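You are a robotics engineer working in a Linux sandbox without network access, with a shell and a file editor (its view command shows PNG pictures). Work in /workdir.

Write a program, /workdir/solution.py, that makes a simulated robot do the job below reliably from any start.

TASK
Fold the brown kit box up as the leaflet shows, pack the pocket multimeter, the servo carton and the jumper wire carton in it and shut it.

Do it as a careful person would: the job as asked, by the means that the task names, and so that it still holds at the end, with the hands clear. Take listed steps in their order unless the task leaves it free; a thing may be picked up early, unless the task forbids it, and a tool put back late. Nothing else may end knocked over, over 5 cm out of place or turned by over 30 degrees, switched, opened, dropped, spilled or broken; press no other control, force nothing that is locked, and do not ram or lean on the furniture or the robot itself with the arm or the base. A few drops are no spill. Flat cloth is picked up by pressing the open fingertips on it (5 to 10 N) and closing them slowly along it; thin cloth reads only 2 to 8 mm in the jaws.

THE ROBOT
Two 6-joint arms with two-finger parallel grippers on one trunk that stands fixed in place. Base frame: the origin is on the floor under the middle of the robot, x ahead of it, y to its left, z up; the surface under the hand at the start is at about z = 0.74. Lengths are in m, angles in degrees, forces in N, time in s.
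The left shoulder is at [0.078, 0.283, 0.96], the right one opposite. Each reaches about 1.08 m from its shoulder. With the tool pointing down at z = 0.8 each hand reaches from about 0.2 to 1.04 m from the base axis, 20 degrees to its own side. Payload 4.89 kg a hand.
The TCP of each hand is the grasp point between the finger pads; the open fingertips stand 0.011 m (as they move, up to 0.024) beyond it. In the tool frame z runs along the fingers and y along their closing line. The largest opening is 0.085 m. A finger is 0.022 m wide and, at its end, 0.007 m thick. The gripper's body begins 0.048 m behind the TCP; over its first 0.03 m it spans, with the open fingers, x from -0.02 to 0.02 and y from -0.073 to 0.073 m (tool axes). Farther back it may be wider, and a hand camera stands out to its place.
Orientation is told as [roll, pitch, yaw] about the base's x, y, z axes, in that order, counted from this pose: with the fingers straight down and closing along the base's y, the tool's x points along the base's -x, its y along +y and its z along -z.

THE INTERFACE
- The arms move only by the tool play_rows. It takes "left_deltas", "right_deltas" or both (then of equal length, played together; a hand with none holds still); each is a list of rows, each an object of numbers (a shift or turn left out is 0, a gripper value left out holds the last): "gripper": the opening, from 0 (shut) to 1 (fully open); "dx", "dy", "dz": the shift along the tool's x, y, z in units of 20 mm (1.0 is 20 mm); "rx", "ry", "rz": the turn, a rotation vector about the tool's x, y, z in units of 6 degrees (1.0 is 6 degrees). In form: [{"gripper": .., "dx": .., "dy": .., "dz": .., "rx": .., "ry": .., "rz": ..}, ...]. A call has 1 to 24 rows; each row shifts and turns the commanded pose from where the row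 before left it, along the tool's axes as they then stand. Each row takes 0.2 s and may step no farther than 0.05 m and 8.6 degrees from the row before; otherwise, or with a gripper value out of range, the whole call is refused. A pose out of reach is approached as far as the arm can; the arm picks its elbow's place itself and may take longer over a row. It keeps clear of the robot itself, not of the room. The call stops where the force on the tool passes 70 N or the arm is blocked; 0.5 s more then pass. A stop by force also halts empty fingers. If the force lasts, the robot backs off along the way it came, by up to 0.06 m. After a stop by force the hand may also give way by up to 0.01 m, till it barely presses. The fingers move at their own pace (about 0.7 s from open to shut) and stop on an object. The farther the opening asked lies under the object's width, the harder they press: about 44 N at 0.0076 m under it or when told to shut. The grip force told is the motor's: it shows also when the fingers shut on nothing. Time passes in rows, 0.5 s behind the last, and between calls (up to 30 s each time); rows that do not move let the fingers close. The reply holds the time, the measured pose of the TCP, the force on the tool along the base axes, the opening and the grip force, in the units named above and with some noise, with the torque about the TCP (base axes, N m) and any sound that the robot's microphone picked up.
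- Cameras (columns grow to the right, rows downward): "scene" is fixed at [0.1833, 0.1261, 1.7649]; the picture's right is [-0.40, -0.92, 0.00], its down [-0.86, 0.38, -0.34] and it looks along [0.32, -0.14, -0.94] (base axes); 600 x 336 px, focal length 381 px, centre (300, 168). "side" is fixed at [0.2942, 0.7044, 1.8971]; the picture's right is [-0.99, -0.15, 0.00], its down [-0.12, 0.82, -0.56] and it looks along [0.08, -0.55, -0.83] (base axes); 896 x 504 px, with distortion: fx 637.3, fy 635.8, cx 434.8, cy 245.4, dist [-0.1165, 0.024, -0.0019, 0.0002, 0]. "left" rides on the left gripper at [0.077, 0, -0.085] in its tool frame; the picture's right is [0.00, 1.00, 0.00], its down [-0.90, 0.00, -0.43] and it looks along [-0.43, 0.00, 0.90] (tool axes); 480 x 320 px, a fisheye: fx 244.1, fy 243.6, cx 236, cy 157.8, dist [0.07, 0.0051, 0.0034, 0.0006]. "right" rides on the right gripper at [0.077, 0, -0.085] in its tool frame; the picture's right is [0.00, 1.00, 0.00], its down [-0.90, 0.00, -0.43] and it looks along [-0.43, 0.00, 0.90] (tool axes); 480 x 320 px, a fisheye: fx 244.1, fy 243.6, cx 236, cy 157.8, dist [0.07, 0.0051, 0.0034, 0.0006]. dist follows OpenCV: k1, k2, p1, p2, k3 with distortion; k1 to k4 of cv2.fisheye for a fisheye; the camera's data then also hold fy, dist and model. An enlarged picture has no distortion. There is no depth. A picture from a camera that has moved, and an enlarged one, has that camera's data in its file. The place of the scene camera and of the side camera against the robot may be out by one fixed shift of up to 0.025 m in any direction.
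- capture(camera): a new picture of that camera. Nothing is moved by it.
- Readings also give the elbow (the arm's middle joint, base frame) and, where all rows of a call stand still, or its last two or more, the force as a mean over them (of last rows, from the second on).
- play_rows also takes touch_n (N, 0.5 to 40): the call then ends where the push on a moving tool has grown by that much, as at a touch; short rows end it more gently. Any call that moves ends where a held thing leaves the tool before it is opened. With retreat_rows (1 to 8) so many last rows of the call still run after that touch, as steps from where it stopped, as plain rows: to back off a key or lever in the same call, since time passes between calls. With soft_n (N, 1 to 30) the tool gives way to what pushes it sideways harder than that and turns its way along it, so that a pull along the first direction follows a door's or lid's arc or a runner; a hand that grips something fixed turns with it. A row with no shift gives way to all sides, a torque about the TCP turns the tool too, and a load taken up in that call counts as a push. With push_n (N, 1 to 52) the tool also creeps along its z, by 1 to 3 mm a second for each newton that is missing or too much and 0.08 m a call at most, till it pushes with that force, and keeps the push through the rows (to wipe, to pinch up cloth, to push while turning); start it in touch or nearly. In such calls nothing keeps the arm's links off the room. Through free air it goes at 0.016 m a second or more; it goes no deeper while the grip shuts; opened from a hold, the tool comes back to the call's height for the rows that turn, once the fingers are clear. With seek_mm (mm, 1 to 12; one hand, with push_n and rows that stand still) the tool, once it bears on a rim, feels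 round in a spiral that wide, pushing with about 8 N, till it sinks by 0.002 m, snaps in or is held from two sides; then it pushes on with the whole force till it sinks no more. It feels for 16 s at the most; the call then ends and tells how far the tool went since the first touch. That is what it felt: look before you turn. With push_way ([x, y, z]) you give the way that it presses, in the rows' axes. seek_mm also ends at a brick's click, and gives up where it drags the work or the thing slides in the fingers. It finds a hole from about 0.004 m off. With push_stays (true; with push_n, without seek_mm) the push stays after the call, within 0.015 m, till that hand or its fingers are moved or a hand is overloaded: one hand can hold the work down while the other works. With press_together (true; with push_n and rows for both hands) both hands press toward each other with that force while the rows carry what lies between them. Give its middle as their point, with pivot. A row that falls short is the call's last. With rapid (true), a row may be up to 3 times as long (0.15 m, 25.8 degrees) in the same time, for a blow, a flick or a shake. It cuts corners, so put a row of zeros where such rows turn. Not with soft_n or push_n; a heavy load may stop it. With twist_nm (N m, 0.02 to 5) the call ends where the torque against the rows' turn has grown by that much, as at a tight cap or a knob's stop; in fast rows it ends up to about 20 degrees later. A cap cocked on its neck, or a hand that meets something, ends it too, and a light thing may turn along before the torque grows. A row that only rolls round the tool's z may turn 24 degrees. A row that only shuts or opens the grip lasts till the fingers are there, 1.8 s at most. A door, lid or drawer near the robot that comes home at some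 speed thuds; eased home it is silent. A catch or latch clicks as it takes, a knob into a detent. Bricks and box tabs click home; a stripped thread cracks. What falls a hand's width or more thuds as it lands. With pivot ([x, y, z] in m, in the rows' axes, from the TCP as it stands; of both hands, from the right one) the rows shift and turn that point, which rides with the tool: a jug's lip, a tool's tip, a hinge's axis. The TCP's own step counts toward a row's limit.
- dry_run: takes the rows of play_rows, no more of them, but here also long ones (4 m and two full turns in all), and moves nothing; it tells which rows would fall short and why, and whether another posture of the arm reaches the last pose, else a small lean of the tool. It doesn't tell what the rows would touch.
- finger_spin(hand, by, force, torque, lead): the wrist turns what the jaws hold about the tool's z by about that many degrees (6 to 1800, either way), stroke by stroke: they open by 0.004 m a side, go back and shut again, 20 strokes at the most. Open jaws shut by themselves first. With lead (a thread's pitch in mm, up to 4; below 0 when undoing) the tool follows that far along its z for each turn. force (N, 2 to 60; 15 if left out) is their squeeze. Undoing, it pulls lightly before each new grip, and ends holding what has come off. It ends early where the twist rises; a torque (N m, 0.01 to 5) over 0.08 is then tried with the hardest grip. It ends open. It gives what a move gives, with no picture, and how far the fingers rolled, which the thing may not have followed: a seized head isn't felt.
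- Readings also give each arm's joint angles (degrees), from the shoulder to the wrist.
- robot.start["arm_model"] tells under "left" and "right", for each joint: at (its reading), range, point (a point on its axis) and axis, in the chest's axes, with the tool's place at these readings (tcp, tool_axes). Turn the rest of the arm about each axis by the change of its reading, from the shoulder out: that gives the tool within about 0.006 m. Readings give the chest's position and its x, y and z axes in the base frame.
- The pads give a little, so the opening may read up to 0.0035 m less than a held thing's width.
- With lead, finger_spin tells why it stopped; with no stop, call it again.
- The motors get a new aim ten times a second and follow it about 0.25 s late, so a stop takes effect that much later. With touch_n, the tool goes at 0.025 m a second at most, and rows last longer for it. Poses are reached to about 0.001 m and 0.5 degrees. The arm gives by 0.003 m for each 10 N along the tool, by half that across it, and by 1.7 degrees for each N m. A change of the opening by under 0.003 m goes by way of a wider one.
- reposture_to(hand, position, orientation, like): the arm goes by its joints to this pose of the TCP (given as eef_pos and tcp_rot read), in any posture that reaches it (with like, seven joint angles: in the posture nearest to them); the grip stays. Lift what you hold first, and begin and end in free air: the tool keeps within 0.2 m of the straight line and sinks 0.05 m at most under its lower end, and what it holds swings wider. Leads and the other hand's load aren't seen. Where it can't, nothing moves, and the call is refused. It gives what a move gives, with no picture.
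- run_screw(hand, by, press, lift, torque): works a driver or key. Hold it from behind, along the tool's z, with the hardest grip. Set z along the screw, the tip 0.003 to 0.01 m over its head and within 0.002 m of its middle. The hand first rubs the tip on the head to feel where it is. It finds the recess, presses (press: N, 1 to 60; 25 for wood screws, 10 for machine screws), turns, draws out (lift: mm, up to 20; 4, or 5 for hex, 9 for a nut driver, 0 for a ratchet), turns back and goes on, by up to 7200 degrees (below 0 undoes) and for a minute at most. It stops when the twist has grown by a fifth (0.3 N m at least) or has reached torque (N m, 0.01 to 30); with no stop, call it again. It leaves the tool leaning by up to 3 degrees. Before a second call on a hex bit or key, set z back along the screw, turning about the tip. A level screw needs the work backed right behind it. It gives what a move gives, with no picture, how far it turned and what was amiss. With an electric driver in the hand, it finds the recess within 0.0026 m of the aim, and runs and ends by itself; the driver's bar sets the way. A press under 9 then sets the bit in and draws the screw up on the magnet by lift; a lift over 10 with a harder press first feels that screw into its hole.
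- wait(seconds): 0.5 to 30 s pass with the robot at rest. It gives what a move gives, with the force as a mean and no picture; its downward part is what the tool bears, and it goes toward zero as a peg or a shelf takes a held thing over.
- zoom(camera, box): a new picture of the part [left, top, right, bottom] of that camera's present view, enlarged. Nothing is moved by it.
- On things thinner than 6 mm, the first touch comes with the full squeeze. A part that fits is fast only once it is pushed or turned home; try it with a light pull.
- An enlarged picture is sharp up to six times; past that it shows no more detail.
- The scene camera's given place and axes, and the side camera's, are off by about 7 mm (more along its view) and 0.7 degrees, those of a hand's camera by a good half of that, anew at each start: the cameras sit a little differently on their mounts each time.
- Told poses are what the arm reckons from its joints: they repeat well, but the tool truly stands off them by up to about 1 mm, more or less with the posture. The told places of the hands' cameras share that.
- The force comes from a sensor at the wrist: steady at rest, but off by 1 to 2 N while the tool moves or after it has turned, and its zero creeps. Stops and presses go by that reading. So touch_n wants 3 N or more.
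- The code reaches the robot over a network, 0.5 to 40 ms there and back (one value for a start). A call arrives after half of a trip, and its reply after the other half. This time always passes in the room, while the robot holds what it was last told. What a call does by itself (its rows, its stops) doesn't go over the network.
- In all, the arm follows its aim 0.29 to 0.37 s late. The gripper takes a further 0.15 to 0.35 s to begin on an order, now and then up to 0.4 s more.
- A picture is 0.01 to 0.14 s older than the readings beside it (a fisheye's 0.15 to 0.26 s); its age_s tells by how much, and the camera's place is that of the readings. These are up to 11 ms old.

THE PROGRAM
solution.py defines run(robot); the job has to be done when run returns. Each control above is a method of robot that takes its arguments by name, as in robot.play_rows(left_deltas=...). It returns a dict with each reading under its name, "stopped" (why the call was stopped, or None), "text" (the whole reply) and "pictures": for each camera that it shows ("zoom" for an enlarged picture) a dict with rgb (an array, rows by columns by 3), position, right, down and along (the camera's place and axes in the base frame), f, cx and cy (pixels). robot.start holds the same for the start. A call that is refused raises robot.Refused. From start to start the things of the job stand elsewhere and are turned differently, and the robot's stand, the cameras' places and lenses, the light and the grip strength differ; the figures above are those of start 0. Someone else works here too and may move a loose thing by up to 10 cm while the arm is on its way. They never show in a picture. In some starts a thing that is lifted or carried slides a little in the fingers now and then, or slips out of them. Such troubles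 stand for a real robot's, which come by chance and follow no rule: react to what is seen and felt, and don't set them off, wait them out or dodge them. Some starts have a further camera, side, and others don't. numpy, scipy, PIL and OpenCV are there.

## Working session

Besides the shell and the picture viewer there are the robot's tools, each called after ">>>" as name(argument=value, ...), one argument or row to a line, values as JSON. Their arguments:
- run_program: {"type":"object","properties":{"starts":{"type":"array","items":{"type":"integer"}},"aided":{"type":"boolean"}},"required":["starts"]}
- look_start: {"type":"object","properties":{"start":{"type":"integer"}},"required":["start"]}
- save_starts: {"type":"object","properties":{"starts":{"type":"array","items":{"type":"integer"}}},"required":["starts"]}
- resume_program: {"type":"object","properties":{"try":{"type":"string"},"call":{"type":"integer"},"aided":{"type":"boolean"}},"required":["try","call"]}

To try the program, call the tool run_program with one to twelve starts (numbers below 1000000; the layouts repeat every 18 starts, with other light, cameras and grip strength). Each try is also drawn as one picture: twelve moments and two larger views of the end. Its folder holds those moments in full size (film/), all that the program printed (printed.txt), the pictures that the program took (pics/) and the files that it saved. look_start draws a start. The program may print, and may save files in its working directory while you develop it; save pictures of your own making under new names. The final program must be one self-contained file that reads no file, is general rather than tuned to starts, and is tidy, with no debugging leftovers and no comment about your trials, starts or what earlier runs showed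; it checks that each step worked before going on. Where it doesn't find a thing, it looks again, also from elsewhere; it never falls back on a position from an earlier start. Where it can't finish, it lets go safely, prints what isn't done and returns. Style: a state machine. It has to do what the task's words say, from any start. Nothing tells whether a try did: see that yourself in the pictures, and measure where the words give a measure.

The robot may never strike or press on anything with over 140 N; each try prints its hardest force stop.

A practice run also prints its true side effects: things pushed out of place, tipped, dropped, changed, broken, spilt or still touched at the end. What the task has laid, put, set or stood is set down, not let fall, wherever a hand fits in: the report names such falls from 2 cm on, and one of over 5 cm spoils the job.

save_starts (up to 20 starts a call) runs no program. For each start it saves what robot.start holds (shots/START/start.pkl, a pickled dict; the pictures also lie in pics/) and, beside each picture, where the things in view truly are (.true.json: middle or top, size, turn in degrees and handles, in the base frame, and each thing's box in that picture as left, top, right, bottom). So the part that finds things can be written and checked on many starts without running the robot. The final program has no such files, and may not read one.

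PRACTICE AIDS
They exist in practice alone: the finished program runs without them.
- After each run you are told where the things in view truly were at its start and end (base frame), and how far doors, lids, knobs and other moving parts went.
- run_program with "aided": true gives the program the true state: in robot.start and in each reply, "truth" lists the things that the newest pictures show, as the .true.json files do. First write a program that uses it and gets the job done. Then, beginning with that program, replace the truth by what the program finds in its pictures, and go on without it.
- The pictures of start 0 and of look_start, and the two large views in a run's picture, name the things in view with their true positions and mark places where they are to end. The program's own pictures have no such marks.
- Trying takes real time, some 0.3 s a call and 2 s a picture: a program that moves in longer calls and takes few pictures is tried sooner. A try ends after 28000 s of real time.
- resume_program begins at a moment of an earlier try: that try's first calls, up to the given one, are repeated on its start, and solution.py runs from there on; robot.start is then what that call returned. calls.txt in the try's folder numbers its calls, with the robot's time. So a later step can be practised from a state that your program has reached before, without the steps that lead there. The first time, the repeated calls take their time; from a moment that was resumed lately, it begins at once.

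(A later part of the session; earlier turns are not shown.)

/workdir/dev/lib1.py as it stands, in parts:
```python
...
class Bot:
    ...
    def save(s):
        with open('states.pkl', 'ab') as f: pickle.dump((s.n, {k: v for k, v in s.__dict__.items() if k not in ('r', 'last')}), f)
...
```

View /tmp/m_540009.png

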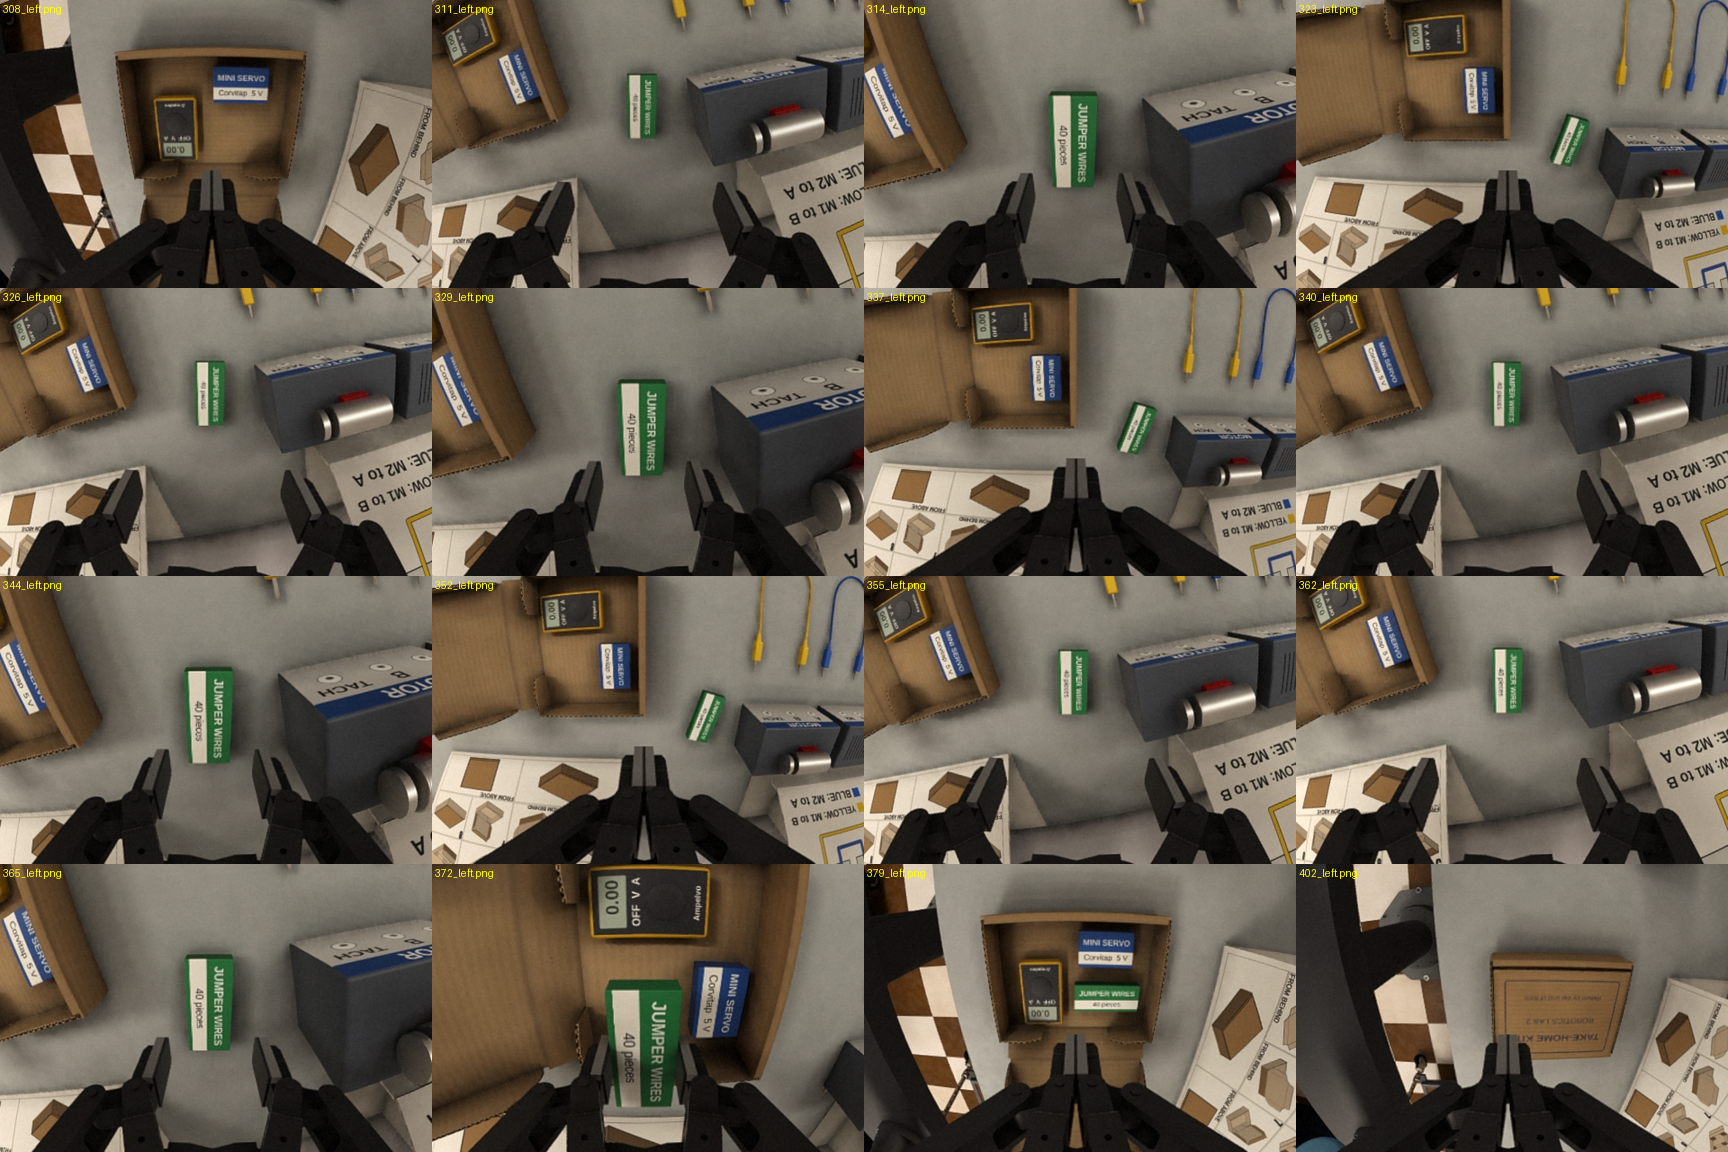

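View /tmp/m_99016.png

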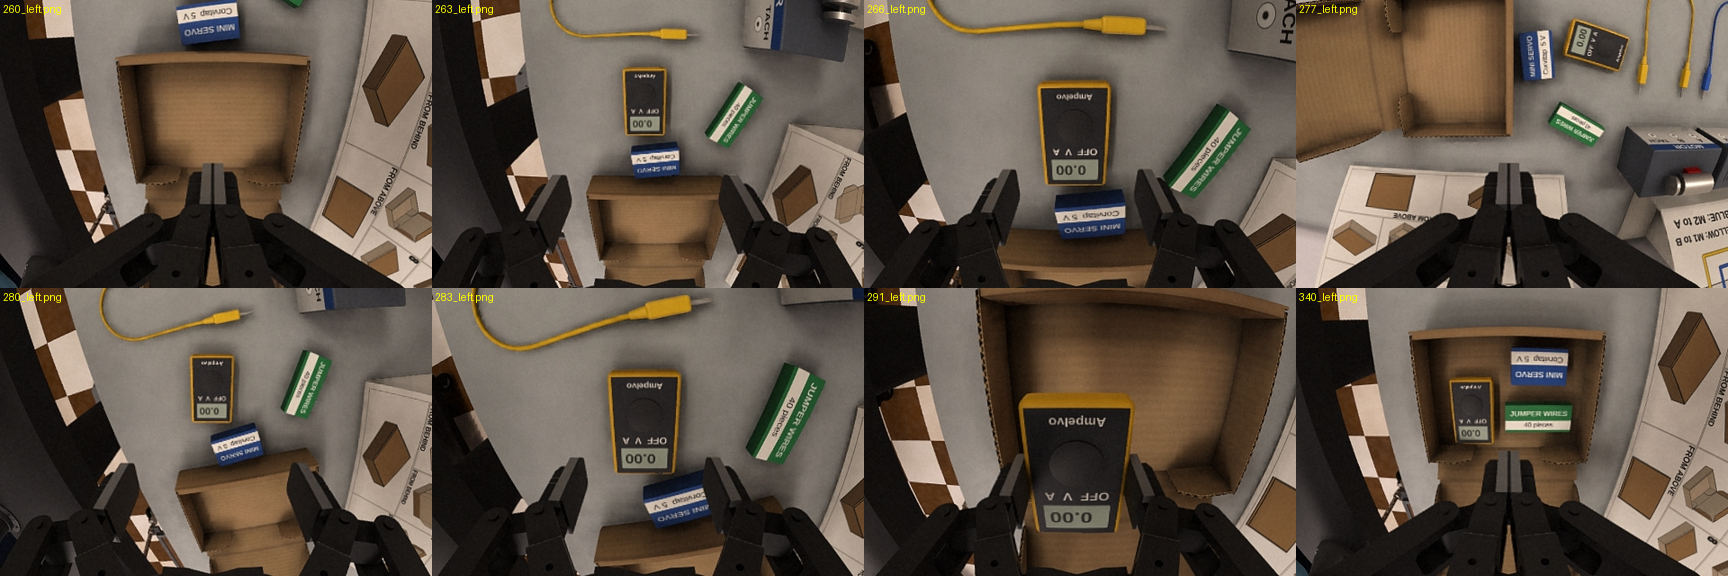

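```bash
cd /workdir && wc -l solution.py && grep -n "def \|^class " solution.py
```

```text
1617 solution.py
24:class Setback(Exception):
30:def vec(*values):
34:def sind(angle):
38:def cosd(angle):
42:def wrap(angle, period=360.0):
46:def turn(axes, angles):
50:def tool(yaw, lean_u=0.0, lean_v=0.0):
55:def tip_length(width):
60:class Frame:
63:    def __init__(self, x, y, yaw):
67:    def world(self, points):
70:    def local(self, points):
73:    def tip(self, point, yaw, lean=(0, 0), edge=(0, 0), width=0.0):
85:class Hands:
88:    def __init__(self, robot):
93:    def call(self, name, **arguments):
102:    def pose(self, hand):
107:    def tip(self, hand):
111:    def wait(self, seconds):
114:    def relax(self, hand):
120:    def settle(self, hand):
128:    def _divide(self, hand, ways, step, swing):
130:        def angles(way):
146:    def _rows(self, hand, steps):
161:    def attempt(self, left=(), right=(), step=45.0, swing=8.4, slips=3, **options):
190:    def both(self, left=(), right=(), **options):
195:    def move(self, hand, ways, **options):
198:    def grip(self, hand, width, rows=6):
201:    def body(self, hand):
213:    def raised(self, hand, height):
230:def pattern():
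232:    def panel(parent, hinge, out, outline):
236:    def across(parent, hinge_v, *half):
240:    def beside(parent, side, hinge, out, *outline):
274:def folded(folds):
296:class View:
299:    def __init__(self, picture, hand, obstacles):
315:    def mounted(self, mount):
319:    def set_mount(self, mount):
322:    def pixels(self, points):
331:    def sample(self, flat, height=0.0):
338:    def cardness(self, colour):
343:def warmth(colour):
347:def greenness(colour):
351:def shadow(points, centre, height=0.0):
357:def grid(middle, half, pitch):
363:def learn_colours(view):
377:def card_evidence(view, points):
386:def silhouette(view, box, corners, points):
395:def search_box(view, guess, folds, turns):
409:def search_fold(view, box, folds, name, angles):
418:def find_edges(view, box, folds, reach):
440:    def lifted(xy):
465:def edge_errors(edges, corners, centre, axes):
472:def fit_box(views, box, folds, loose=(), mounts=None):
483:    def unpack(values):
487:    def errors(values, found):
497:        def costs(trial):
512:def covered(view, box):
537:def best(finds):
541:def face_down(item):
545:def features(colour):
550:def face_template(item, pitch, floor, skew=(0, 0)):
552:    def axis(length):
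567:def fit_item(view, item, guess, floor):
574:    def compare(pose):
588:def find_item(view, item, middle, half, floor=0.0):
612:def find_held(view, item, expected, along, floor):
618:def free_depth(views, box):
644:def find_clutter(view, item, pose):
661:def find_paint(view, item, middle, half):
708:def other(hand):
712:class Cell:
715:    def __init__(self, robot):
726:    def pictures(self, *hands):
740:    def read_box(self, view, scan, earlier=()):
742:        def attempt(box):
759:    def look(self, hand, v, scan=None, u=0.0, height=220.0, turned=0.0, earlier=()):
775:    def clear(self, *hands, height=TRAVEL + 20):
780:    def hold(self, hand, u, v, lean=None, over=TRAVEL):
787:        def at(z):
799:    def pry(self, hand, reach, depth):
811:    def flip(self, hand, name, along, depth, yaw, top, dwell, leans):
817:        def reach(x, z, share=0.0):
822:        def arc(angle):
841:    def swing(self, hand, path, angles, pull):
850:    def at_flap(self, angle, pull=0.0, width=0.0, up=0.0):
856:    def pinch_flap(self, angle):
862:    def release_flap(self, angle, pull=0.0):
865:    def expect(self, name, least):
870:class Job(Cell):
873:    def survey(self):
909:    def spot(self, view, item, middle, half, floor):
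914:    def search(self, view, item):
918:    def confirm(self, view, item):
927:    def find_loose(self, item, views):
941:    def footprint(self, item):
945:    def square(self):
947:        def fingers(pose, z):
968:    def steady(self, hand, u, v, look_v, lean=None):
977:    def sides(self):
990:    def ears(self):
1004:            def arc(angle, z=12, gap=0):
1021:    def front(self):
1028:        def reach(v, z, lean=0):
1031:        def raising(angle):
1037:        def bending(angle):
1058:    def roll(self):
1064:        def outer(v, z, lean, width):
1067:        def rolling(angle):
1084:    def lock(self):
1089:        def astride(z, lean=0, width=0.0):
1107:    def slide(self):
1126:    def grasp_room(self, item):
1134:    def grasp_frame(self, item):
1139:    def back(self):
1149:        def reach(x, z):
1152:        def fork(v, z, width=30):
1155:        def path(angle, pull):
1179:    def wings(self):
1201:    def flap(self):
1211:    def lift(self):
1225:    def pick_frame(self, item):
1230:    def gripping(self, place, z, shift=0.0):
1235:    def holding(self):
1238:    def carry(self, ways, **options):
1243:    def set_down(self, place, floor, shift=0.0):
1253:    def floor(self, place):
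1258:    def over(self, item, z, width=None):
1262:    def taken(self):
1266:    def make_room(self, item, view):
1280:        def count(points, half, shift):
1283:        def crowding(shift):
1297:    def pack(self):
1319:    def drag(self, place, shift, least=0.0):
1324:        def finger(share, z):
1341:    def nudge(self):
1349:    def sweep(self, u, v):
1351:        def finger(out, z):
1357:    def topple(self, u, v):
1361:        def finger(out, z):
1371:    def retrieve(self):
1388:    def pick(self):
1406:    def free_slot(self, item):
1421:    def in_place(self, pose):
1424:    def box_moved(self):
1432:    def stow(self):
1449:    def inspect(self, item):
1464:    def shut(self):
1470:        def finger(v, z, lean=35):
1473:        def jaw(v, z, lean, width=60):
1476:        def on_lid(wall, lid, along, lean, gap=1.5, width=60):
1481:        def astride(lid):
1484:        def on_flap(lid, flap, along=28):
1504:    def press(self):
1506:        def finger(z):
1524:    def lid_down(self, least):
1535:    def let_go(self):
1553:    def review(self, state):
1564:    def recover(self):
1587:    def work(self):
1602:    def give_up(self):
1616:def run(robot):
```

```bash
cd /workdir && sed -n '1,24p;640,706p;1220,1464p;1530,1617p' solution.py
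```

```text
"""Folds the kit box, packs the multimeter and the two cartons in it and shuts it.

Lengths are in mm and angles in degrees. The box frame has its origin on the table under the
middle of the base panel, v towards the front wall (the lid lies at -v), u across and z up.
"""
import re
from collections import Counter, namedtuple
from contextlib import suppress

import cv2
import numpy as np
from scipy.optimize import least_squares, minimize
from scipy.spatial.transform import Rotation

LEFT, RIGHT = "left", "right"
TABLE = 740.0
OPEN = 85.0
DOWN = np.diag([-1.0, 1.0, -1.0])
MID_YAW = {LEFT: -40.0, RIGHT: 30.0}

Way = namedtuple("Way", "pos rot width")


class Setback(Exception):
    foot = points[(lines[slope] == column) & (rise > 0.025)]
    return float(np.percentile(foot[:, 0], 15))


def find_clutter(view, item, pose):
    """Points round an item where a picture from over it does not show the bare table.

    Close to the item only the hue counts, for its shadow lies there.
    """
    pitch = 2.5
    points = grid(pose.origin, 180, pitch)
    colour, seen = view.sample(points)
    colour = cv2.GaussianBlur(np.float32(colour), (0, 0), 0.7)
    light = np.log(colour.mean(-1))
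    tinted = (np.abs(warmth(colour)) > 0.22) | (np.abs(greenness(colour)) > 0.12)
    marked = (light < -1.0) | (np.hypot(*np.gradient(light)) > 0.11) | ~seen
    corners = np.array([(x, y, z) for x in (-0.5, 0.5) for y in (-0.5, 0.5) for z in (0, 1)]) * item.size
    gap = pitch * cv2.distanceTransform(1 - silhouette(view, pose, {item: corners}, points), cv2.DIST_L2, 3)
    return points[tinted & (gap > 7) | marked & (gap > 22)]


def find_paint(view, item, middle, half):
    """The middle of the largest patch in an item's own colour, however the item stands; or None."""
    pitch = 2.0
    points = grid(middle, half, pitch)
    colour, seen = view.sample(points, 35)
    hue = features(cv2.GaussianBlur(np.float32(colour), (0, 0), 1))[..., :2]
    own = features(vec(*item.paint))[:2]
    strength = hue @ own / (own @ own)
    astray = np.linalg.norm(hue - strength[..., None] * own, axis=-1)
    mask = seen & (strength > 0.5) & (astray < 0.4 * strength)
    mask = cv2.morphologyEx(np.uint8(mask), cv2.MORPH_CLOSE, np.ones((9, 9), np.uint8))
    outlines = cv2.findContours(mask, cv2.RETR_EXTERNAL, cv2.CHAIN_APPROX_SIMPLE)[0]
    patches = [cv2.moments(cv2.convexHull(outline)) for outline in outlines]
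    patch = max(patches, key=lambda moments: moments["m00"], default={"m00": 0})
    if patch["m00"] * pitch ** 2 < 600:
        return None
    return vec(*points[0, 0] + pitch * vec(patch["m10"], patch["m01"]) / patch["m00"], TABLE)


# ---------------------------------------------------------------------------- the job

FINGER = 11.0
TRAVEL, CARRY = 110.0, 75.0
SIDE_YAW = {NEAR: -180, FAR: 0}
LIKELY, FOUND, SURE = 0.45, 0.55, 0.62

# How an item is held (its sizes across and along the jaws, the turn of its own axes to the
# jaws') and its slot in the box (u, v and the direction of the jaws' x).
Grip = namedtuple("Grip", "across along turn slot")
GRIP = {METER: Grip(54, 90, 90, (-45, -24, -90)),
        SERVO: Grip(66, 44, 90, (36, 36, -90)),
        JUMPER: Grip(38, 86, 0, (42, -30, 0))}
FOLDING = ("square", "sides", "ears", "front", "roll", "lock", "slide", "back", "wings", "flap", "lift")
PACKING = ("pack", "nudge", "pick", "stow", "retrieve")
CLOSING = ("shut", "press")
STEPS = ("survey", *FOLDING, *PACKING, *CLOSING)
CREASES = {"sides": [("side", NEAR), ("side", FAR)],
           "ears": [("ear", side, end) for side in (NEAR, FAR) for end in (1, -1)],
           "front": ["front", "top"], "roll": ["front", "top"], "lock": ["front", "top"],
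           "back": ["back", "flap"], "wings": [("wing", NEAR), ("wing", FAR)], "flap": ["flap"],
           "lift": ["back"], "shut": ["back", "lid", "flap"], "press": ["back", "lid", "flap"]}
RETRIES = 7
LOCKED_WALL = {"front": 90.0, "top": 90.0, "inner": 90.0}
OPEN_LID = {"back": 50.0, "lid": 35.0, "flap": 60.0}
SHUT_LID = {"back": 90.0, "lid": 90.0, "flap": 90.0}

        self.look(RIGHT, -290, {"back": np.arange(0, 71, 4)}, height=300)
        self.expect("back", 22)
        self.look(LEFT, 20, height=170)
        return "pack"

    def pick_frame(self, item):
        """The one of the item's two grasp frames that suits the left wrist."""
        grasp = self.grasp_frame(item)
        return Frame(grasp.x, grasp.y, wrap(grasp.yaw + 60, 180) - 60)

    def gripping(self, place, z, shift=0.0):
        """The waypoint over a place for the hand that holds an item."""
        across = GRIP[self.held].across
        return place.tip((shift, 0, z), 0, width=across - 4)._replace(width=across - 7)

    def holding(self):
        return self.held and abs(self.hands.pose(LEFT).width - GRIP[self.held].across + 1) <= 4

    def carry(self, ways, **options):
        self.hands.move(LEFT, ways, slips=0, **options)
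        if not self.holding():
            raise Setback(f"the {self.held.name} is not between the fingers")

    def set_down(self, place, floor, shift=0.0):
        """Lowers the held item till it touches, lets it go and lifts the hand."""
        hands = self.hands
        hands.attempt([self.gripping(place, floor + 1, shift)], slips=0, touch_n=8)
        if hands.tip(LEFT)[2] > TABLE + floor + 18:
            raise Setback(f"the {self.held.name} met something on its way down")
        hands.grip(LEFT, GRIP[self.held].across + 9, 5)
        self.held = None
        hands.move(LEFT, [hands.raised(LEFT, 90)], step=20)

    def floor(self, place):
        """The height of what lies under a place: the box's base or the table."""
        u, v, _ = self.box.local(place.origin)
        return CARD if abs(u) < SIDE_U and abs(v) < FRONT_V else 0.0

    def over(self, item, z, width=None):
        """The waypoint for the open jaws over an item."""
        return self.pick_frame(item).tip((0, 0, z), 0, width=width or GRIP[item].across + 14)

    def taken(self):
        """Points of the box's base that the packed items cover."""
        return np.concatenate([np.empty((0, 3)), *self.packed.values()])

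    def make_room(self, item, view):
        """The shortest way to draw an item so that the jaws fit round it, or None to leave it.

        The fingers need bare floor and their links must clear the box's walls. After a mishap,
        all that is seen on the table is taken to be as tall as the hand's knuckles.
        """
        frame, grip, inside = self.pick_frame(item), GRIP[item], self.floor(self.items[item]) > 0
        walls = self.box.world(WALLS)[:, :2]
        others = self.box.world(self.taken())[:, :2] if inside else find_clutter(view, item, self.items[item])
        clutter, body = np.concatenate([walls, others]), (grip.along / 2, grip.across / 2)
        zones = [(clutter, (FINGER + 3, body[1] + 24)), (walls, (22, body[1] + (31 if inside else 43)))]
        if item in self.upset and not inside:
            zones.append((others, (24, 80)))

        def count(points, half, shift):
            return (np.abs((points - frame.origin[:2] - shift) @ frame.rot[:2, :2]) < half).all(1).sum()

        def crowding(shift):
            return 10 * sum(count(*zone, shift) for zone in zones)

        least, shortest = crowding(0) - 35, None
        for angle in range(0, 360, 15):
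            way = vec(cosd(angle), sind(angle))
            for length in range(5, 101, 5):
                if length > least or count(clutter, body, length * way) > count(clutter, body, 0) + 2:
                    break
                cost = length + max(crowding(length * way), crowding((length - 5) * way))
                if cost < least:
                    least, shortest = cost, length * way
        return shortest

    def pack(self):
        """Looks at the next item from above and decides whether it can be gripped where it lies."""
        if not self.waiting:
            return "shut"
        item = self.waiting[0]
        for _ in range(3):
            self.hands.move(LEFT, [self.hands.raised(LEFT, 160), self.over(item, 190, OPEN)])
            self.pressing.pop(LEFT, None)
            view, = self.pictures(LEFT)
            if self.confirm(view, item):
                break
            self.items[item] = self.find_loose(item, [view])
        else:
            raise Setback(f"the {item.name} does not lie still")
        if self.floor(self.items[item]) and self.setbacks["pack"] > 2 and self.inspect(item):
            return "pack"
        shift = self.make_room(item, view)
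        if shift is None or len(self.nudges) >= 3:
            return "pick"
        self.nudges.append(shift)
        return "nudge"

    def drag(self, place, shift, least=0.0):
        """Draws what lies at a place by its top, unless that is lower than least; returns its height.

        Inside the box, the right hand keeps the box from sliding along.
        """
        def finger(share, z):
            return Frame(*place.origin[:2] + share * shift, wrap(place.yaw + 60, 180) - 60).tip((0, 0, z), 0)

        hands, inside = self.hands, self.floor(place) > 0
        if inside:
            self.box_moved()
            self.pinch_flap(self.folds["back"])
        hands.move(LEFT, [hands.raised(LEFT, 160), finger(0, 160), finger(0, 95)])
        if not hands.attempt([finger(0, 11)], touch_n=6):
            raise Setback("the fingers came down on nothing")
        top = hands.tip(LEFT)[2] - TABLE
        if top > least:
            hands.move(LEFT, [finger(0, top - 3), finger(1, top - 3), finger(1, top + 6)], step=5)
        if inside:
            self.release_flap(self.folds["back"])
        return top

    def nudge(self):
        """Draws the item to where the jaws have room. Each try turns the hand the other way."""
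        item, shift = self.waiting[0], self.nudges[-1]
        pose = self.items[item]
        self.drag(Frame(pose.x, pose.y, self.grasp_frame(item).yaw + 90 * len(self.nudges)), shift)
        self.items[item] = Frame(*pose.origin[:2] + shift, pose.yaw)
        return "retrieve" if self.floor(pose) else "pack"

    def sweep(self, u, v):
        """Passes the fingers just over the front wall, to push off what leans on it."""
        def finger(out, z):
            return self.box.tip((u, 78 + np.sign(v - 78) * out, z), -180)

        self.hands.move(LEFT, [self.hands.raised(LEFT, 160), finger(-60, 160), finger(-60, 80)])
        self.hands.attempt([finger(-60, 56), finger(abs(v - 78) + 25, 56)], touch_n=12)

    def topple(self, u, v):
        """Draws an item that stands on edge to where a finger fits behind it, and tips it over."""
        away = 1 if 78 < v < 150 or v < 0 else -1

        def finger(out, z):
            return self.box.tip((u, v + away * out, z), -180)

        place = Frame(*self.box.world((u, v, 0))[:2], self.box.yaw)
        flat = self.floor(place) + self.waiting[0].size[2]
        top = self.drag(place, 35 * away * self.box.rot[:2, 1], flat + 3)
        if top > 32:
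            self.hands.move(LEFT, [finger(5, top + 6)])
            self.hands.attempt([finger(5, top - 14), finger(22, top - 14), finger(60, top)], touch_n=12)

    def retrieve(self):
        """Looks for the item from over the front wall, and lays it flat if it has fallen badly.

        Each setback makes the look of an item that seems to lie flat count for less.
        """
        item = self.waiting[0]
        for remedy in (self.sweep, self.topple, None):
            view = self.look(LEFT, 78, u=50, turned=90)
            find = self.search(view, item)
            if find.match > SURE:
                self.items[item] = find.pose
            paint = find_paint(view, item, self.box.world((0, 70, 0)), 120)
            if find.match > 0.7 + 0.025 * self.setbacks["pack"] or paint is None or remedy is None:
                return "pack"
            u, v, _ = self.box.local(paint)
            remedy(u, v)

    def pick(self):
        """Takes a close look at the item, unless the box's walls hide it, grips it and lifts it."""
        hands, item = self.hands, self.waiting[0]
        floor = self.floor(self.items[item])
        hands.move(LEFT, [self.over(item, 160), self.over(item, 70)])
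        if not (floor or self.confirm(*self.pictures(LEFT), item)):
            raise Setback(f"the {item.name} is no longer under the hand")
        hands.move(LEFT, [self.over(item, 70), self.over(item, 32)])
        z = floor + 3
        if hands.attempt([self.over(item, z)], touch_n=8):
            z = hands.tip(LEFT)[2] - TABLE + 1
        if z > floor + item.size[2] - 8:
            raise Setback(f"a finger met something beside the {item.name}")
        self.held = item
        self.carry([self.gripping(self.pick_frame(item), z)] * 7)
        self.carry([self.gripping(self.pick_frame(item), CARRY)], step=25)
        return "stow"

    def free_slot(self, item):
        """The place nearest to an item's own slot that leaves room for it and for the fingers."""
        grip, taken = GRIP[item], self.taken()[:, :2]
        places = [(u, v, yaw) for u in range(-48, 49, 3) for v in range(-33, 40, 3) for yaw in (0, -90)]
        for u, v, yaw in sorted(places, key=lambda place: np.linalg.norm(vec(*place) - grip.slot)):
            thing, jaws = vec(grip.along, grip.across) / 2, vec(16, grip.across / 2 + 20)
            if yaw:
                thing, jaws = thing[::-1], jaws[::-1]
            gaps = np.abs(taken - (u, v))
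            if (abs(u) + thing[0] <= 86 and -70 <= v - thing[1] and v + thing[1] <= 61
                    and abs(u) + jaws[0] <= 93 and abs(v + 2) + jaws[1] <= 69
                    and not (gaps < thing + 6).all(1).any() and not (gaps < jaws).all(1).any()):
                return Frame(*self.box.world((u, v, 0))[:2], self.box.yaw + yaw)
        raise Setback(f"there is no room for the {item.name}")

    def in_place(self, pose):
        return np.linalg.norm(pose.origin - self.box.origin) < 9 and abs(wrap(pose.yaw - self.box.yaw)) < 3

    def box_moved(self):
        """Looks from behind the lid. Small differences are put down to that view's slant."""
        known = self.box
        self.look(RIGHT, -290, height=300)
        if self.in_place(known):
            self.box = known
        return self.box is not known

    def stow(self):
        """Carries the item over its slot, sets it down there and sees that it lies inside."""
        item, slot = self.held, self.free_slot(self.held)
        self.carry([self.gripping(slot, CARRY)], step=35)
        view, = self.pictures(LEFT)
        sighting = self.read_box(view, {})
        if not (sighting.match > 0.7 and self.in_place(sighting.box)) and self.box_moved():
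            return "stow"
        hanging = Frame(slot.x, slot.y, slot.yaw + self.items[item].yaw - self.pick_frame(item).yaw)
        find = find_held(view, item, hanging, slot.rot[:2, 0], CARRY - 3)
        shift = -slot.local(find.pose.origin)[0] if find.match > FOUND else 0.0
        self.carry([self.gripping(slot, CARRY, shift)])
        self.set_down(slot, CARD, shift)
        if not self.inspect(item):
            raise Setback(f"the {item.name} does not lie in the box as it should")
        return "pack"

    def inspect(self, item):
        """Ticks off the items that are seen in the box, clear of where the wings and the flap go."""
        view = self.look(LEFT, 5, height=170)
        for thing in (*self.packed, item):
            find = self.spot(view, thing, self.box.origin, 85, CARD)
            if find.match > LIKELY:
                self.items[thing] = find.pose
                self.packed[thing] = points = self.box.local(self.footprint(thing))
                if np.abs(points[:, 0]).max() > 92 or points[:, 1].min() < -79 or points[:, 1].max() > 68:
                    del self.packed[thing]
        self.waiting = [thing for thing in dict.fromkeys((*self.waiting, *ITEMS)) if thing not in self.packed]
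        if item in self.packed:
            self.setbacks["pack"], self.nudges = 0, []
        return item in self.packed

    def shut(self):
            if covered(view, self.box) and self.folds["lid"] >= least and self.folds["flap"] >= 60:
                return True
        self.box, self.folds = known
        return False

    def let_go(self):
        """Frees the card and lifts the hands clear. A hand that holds the box down goes last."""
        hands, eased = self.hands, {}
        for hand, aim in hands.aim.items():
            press = vec(0, 0, 7 if hand in self.pressing else 0)
            eased[hand] = [aim._replace(pos=hands.pose(hand).pos - press)] * 3
        hands.attempt(**eased)
        if not self.holding():
            self.held = None
        for hand in sorted(eased, key=lambda hand: hand in self.pressing):
            width = hands.pose(hand).width
            if width > hands.aim[hand].width + 0.6 and not (hand == LEFT and self.held):
                hands.attempt(**{hand: [hands.aim[hand]._replace(width=min(width + 30, OPEN))] * 4})
            height = max(160, hands.aim[hand].pos[2] - TABLE + 40)
            hands.attempt(**{hand: [hands.raised(hand, height)]}, step=25)
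        self.pressing.clear()
        self.folds.pop("base", None)

    def review(self, state):
        """Sees the box from both ends: first the one that a state left alone, then the other."""
        ends = [(RIGHT, -290), (LEFT, 100)]
        if STEPS.index(state) > STEPS.index("slide"):
            ends.reverse()
        scan = {name: np.arange(-40 if name[0] == "ear" else 0, 106, 5) for name in CREASES.get(state, ())}
        self.hands.both([self.box.tip((0, 100, 280), -90)], [self.box.tip((0, -290, 280), 90)])
        if not (state in CLOSING and self.lid_down(76)):
            first = self.look(*ends[0], scan, height=280)
            self.look(*ends[1], scan, height=280, earlier=[first])

    def recover(self):
        """Backs off, sees how things now stand and names the state to go on with."""
        state = self.troubled
        self.let_go()
        if state == "survey":
            return state
        if state == "pack":
            if self.held:
                return "stow"
            self.upset.add(self.waiting[0])
            self.nudges = []
            if self.setbacks[state] == 4:
                self.waiting.append(self.waiting.pop(0))
            return "retrieve"
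        self.review(state)
        if state in ("square", "sides", "ears", "front"):
            return "square"
        if state in ("roll", "lock"):
            return "lock" if self.folds["front"] > 80 else "front"
        if state in CLOSING:
            return "press" if self.folds["lid"] >= 76 else "shut"
        return "pack" if state == "lift" and self.folds["back"] > 26 else "slide"

    def work(self):
        state = "survey"
        while state != "done":
            try:
                state = getattr(self, state)()
            except self.troubles as trouble:
                print(f"{state}: {trouble}")
                if state != "recover":
                    self.troubled = "pack" if state in PACKING else state
                self.setbacks[self.troubled] += 1
                if self.setbacks[self.troubled] > RETRIES:
                    return self.give_up()
                state = "recover"
        print("The box is folded, packed and shut.")

    def give_up(self):
        """Puts back what the hand still holds, clears the hands and tells what is left to do."""
        with suppress(*self.troubles):
            self.let_go()
            if self.held:
                place = self.pick_frame(self.held)
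                self.carry([self.gripping(place, 160), self.gripping(place, 60)])
                self.set_down(place, self.floor(place))
        left = [f"packing the {item.name}" for item in self.waiting] + ["shutting the box"]
        if self.troubled in ("survey", *FOLDING):
            left.insert(0, f"folding the box, from the step '{self.troubled}' on")
        print("Not done: " + "; ".join(left) + ".")


def run(robot):
    Job(robot).work()
```

```bash
cd /workdir && cat > /tmp/all.py <<'E'
import glob, filecmp
from PIL import Image, ImageDraw
runs=[d for p in ('075','076','078') for d in sorted(glob.glob(f'runs/{p}_start*'))]
print(len(runs), sum(filecmp.cmp(d+'/solution.py','solution.py',False) for d in runs))
for d in runs:
    t=open(d+'/printed.txt').read().strip().split('\n')
    if len(t)>1 or 'folded, packed' not in t[-1]: print(d,t)
for name,k in (('packed',-2),('shut',-1)):
    W=Image.new('RGB',(6*300,6*230))
    for n,d in enumerate(runs):
        f=sorted(glob.glob(d+'/pics/*left.png'))[k]
        im=Image.open(f).convert('RGB').crop((90,20,390,250))
        ImageDraw.Draw(im).text((3,3),d.split('start')[1],fill=(255,255,0))
        W.paste(im,(n%6*300,n//6*230))
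    W.save(f'/tmp/all_{name}.png')
E
python3 /tmp/all.py
```

```text
36 36
runs/075_start122 ['pick: the jumper wire carton is not between the fingers', 'The box is folded, packed and shut.']
runs/076_start127 ['pick: a move was stopped: stopped in row 3 (left hand): the held thing left the tool; the commanded pose is now the measured one', 'pick: the pocket multimeter is no longer under the hand', 'pick: the jumper wire carton is not between the fingers', 'The box is folded, packed and shut.']
runs/076_start2016 ['roll: the inner wall did not roll down', 'The box is folded, packed and shut.']
runs/078_start360004 ['pick: the pocket multimeter is no longer under the hand', 'The box is folded, packed and shut.']
runs/078_start540009 ['pick: a finger met something beside the jumper wire carton', 'pick: a finger met something beside the jumper wire carton', 'pick: a finger met something beside the jumper wire carton', 'The box is folded, packed and shut.']
runs/078_start630010 ['pick: a finger met something beside the pocket multimeter', 'The box is folded, packed and shut.']
runs/078_start99016 ['pick: a move was stopped: stopped in row 3 (left hand): the held thing left the tool; the commanded pose is now the measured one', 'The box is folded, packed and shut.']
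```

View /tmp/all_packed.png

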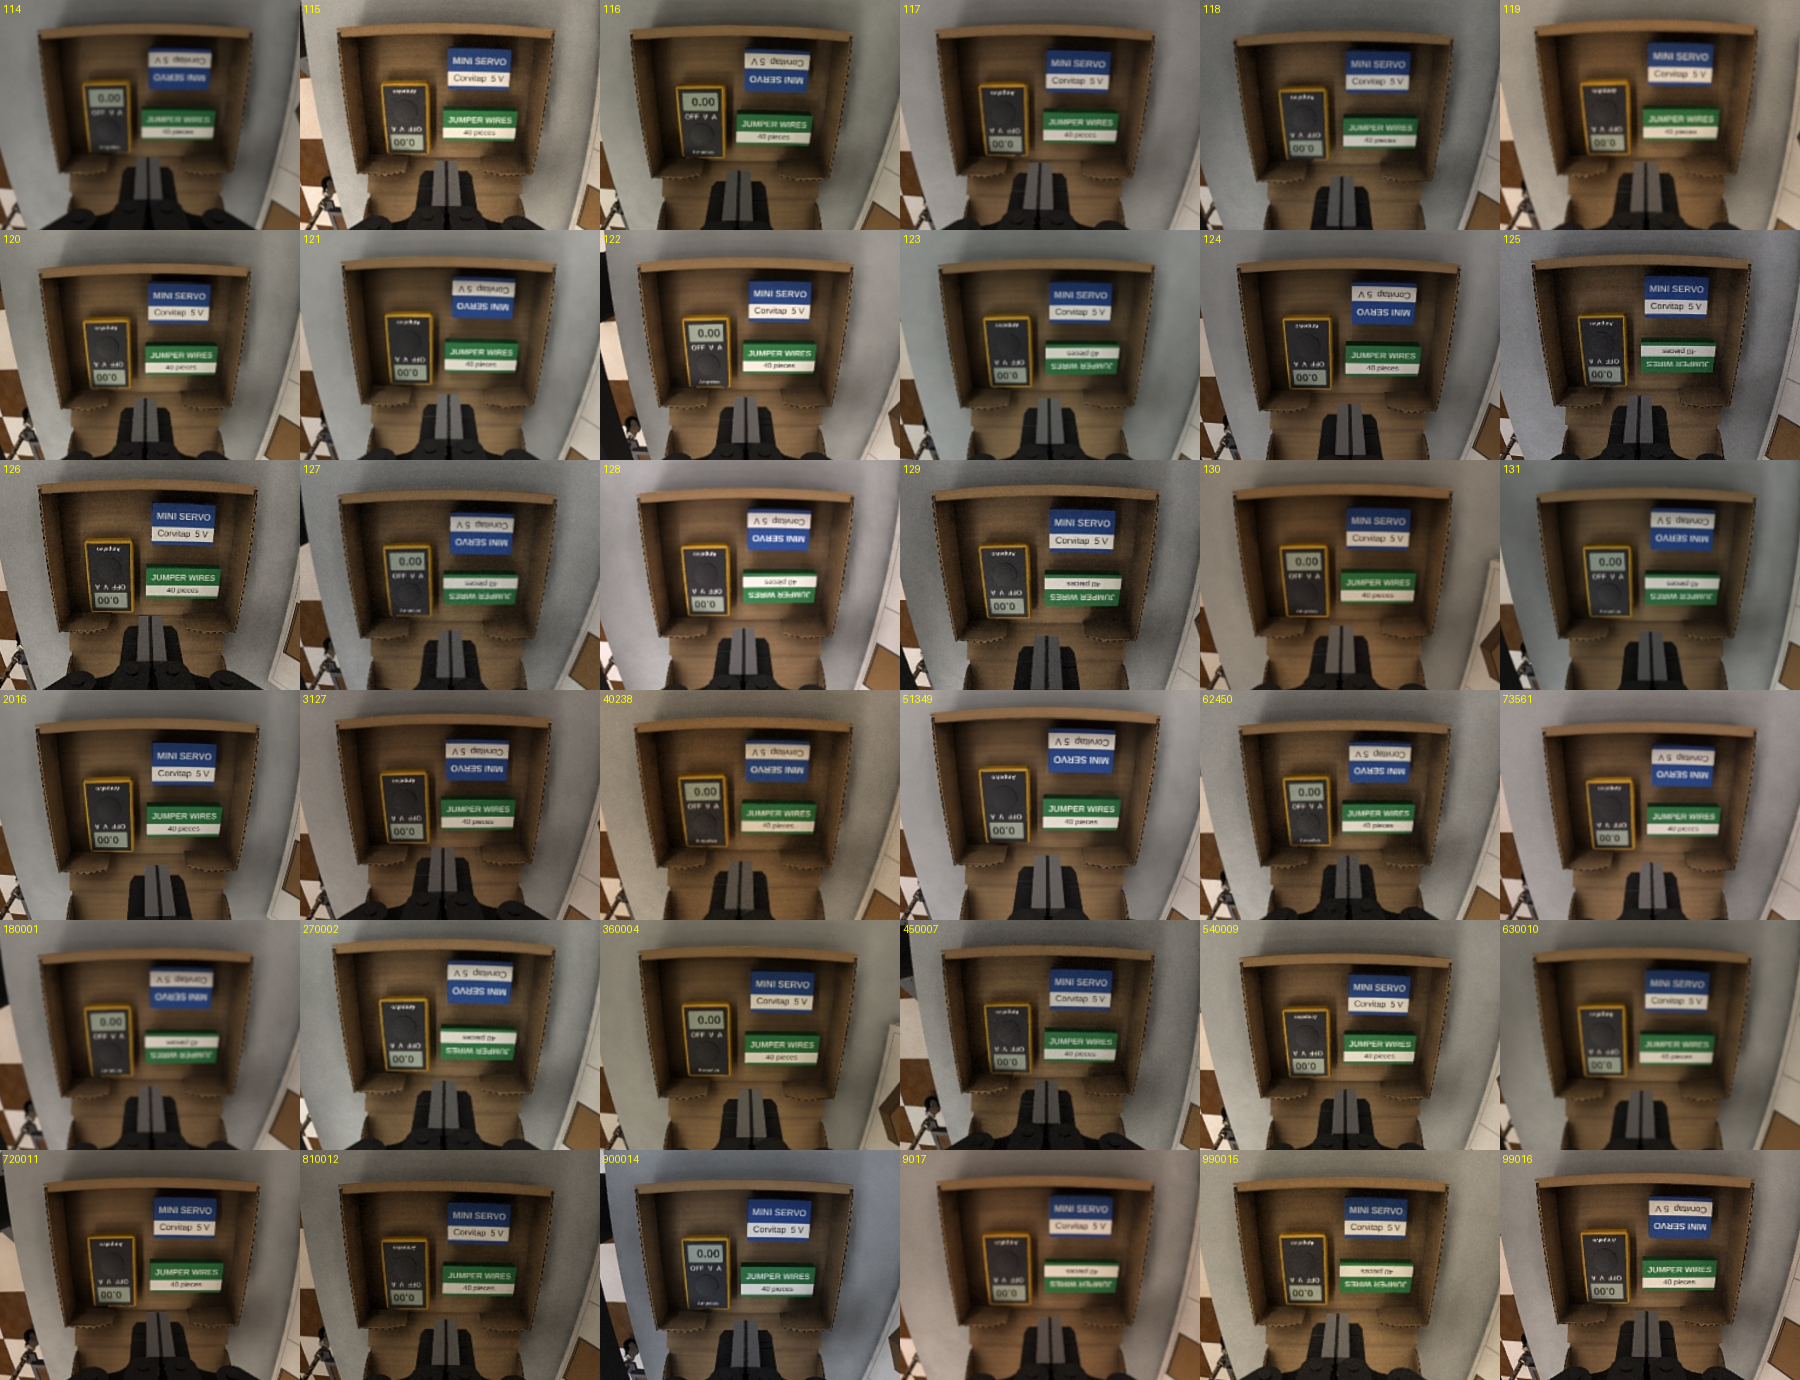

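View /tmp/all_shut.png

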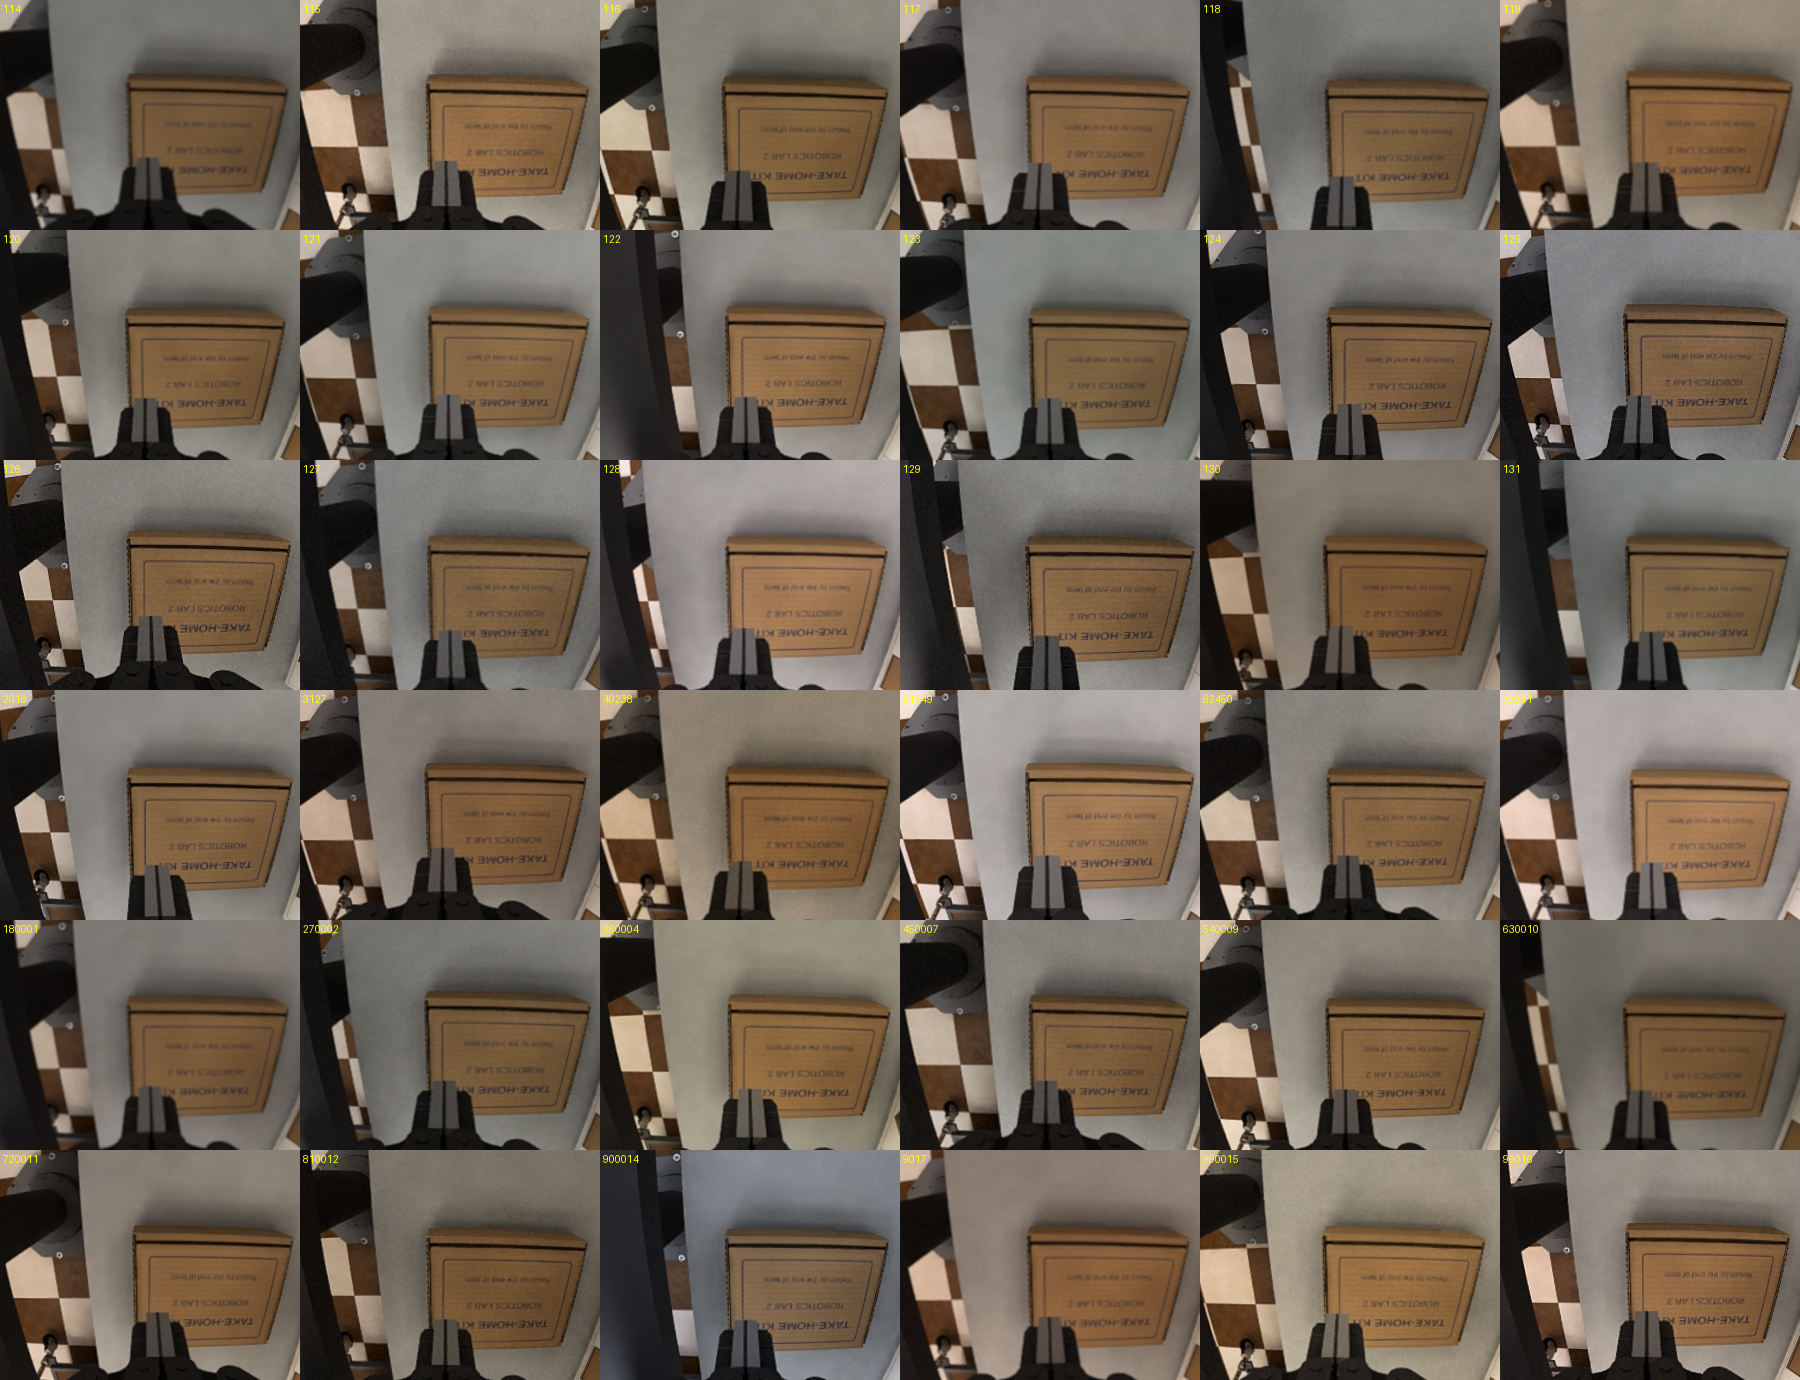

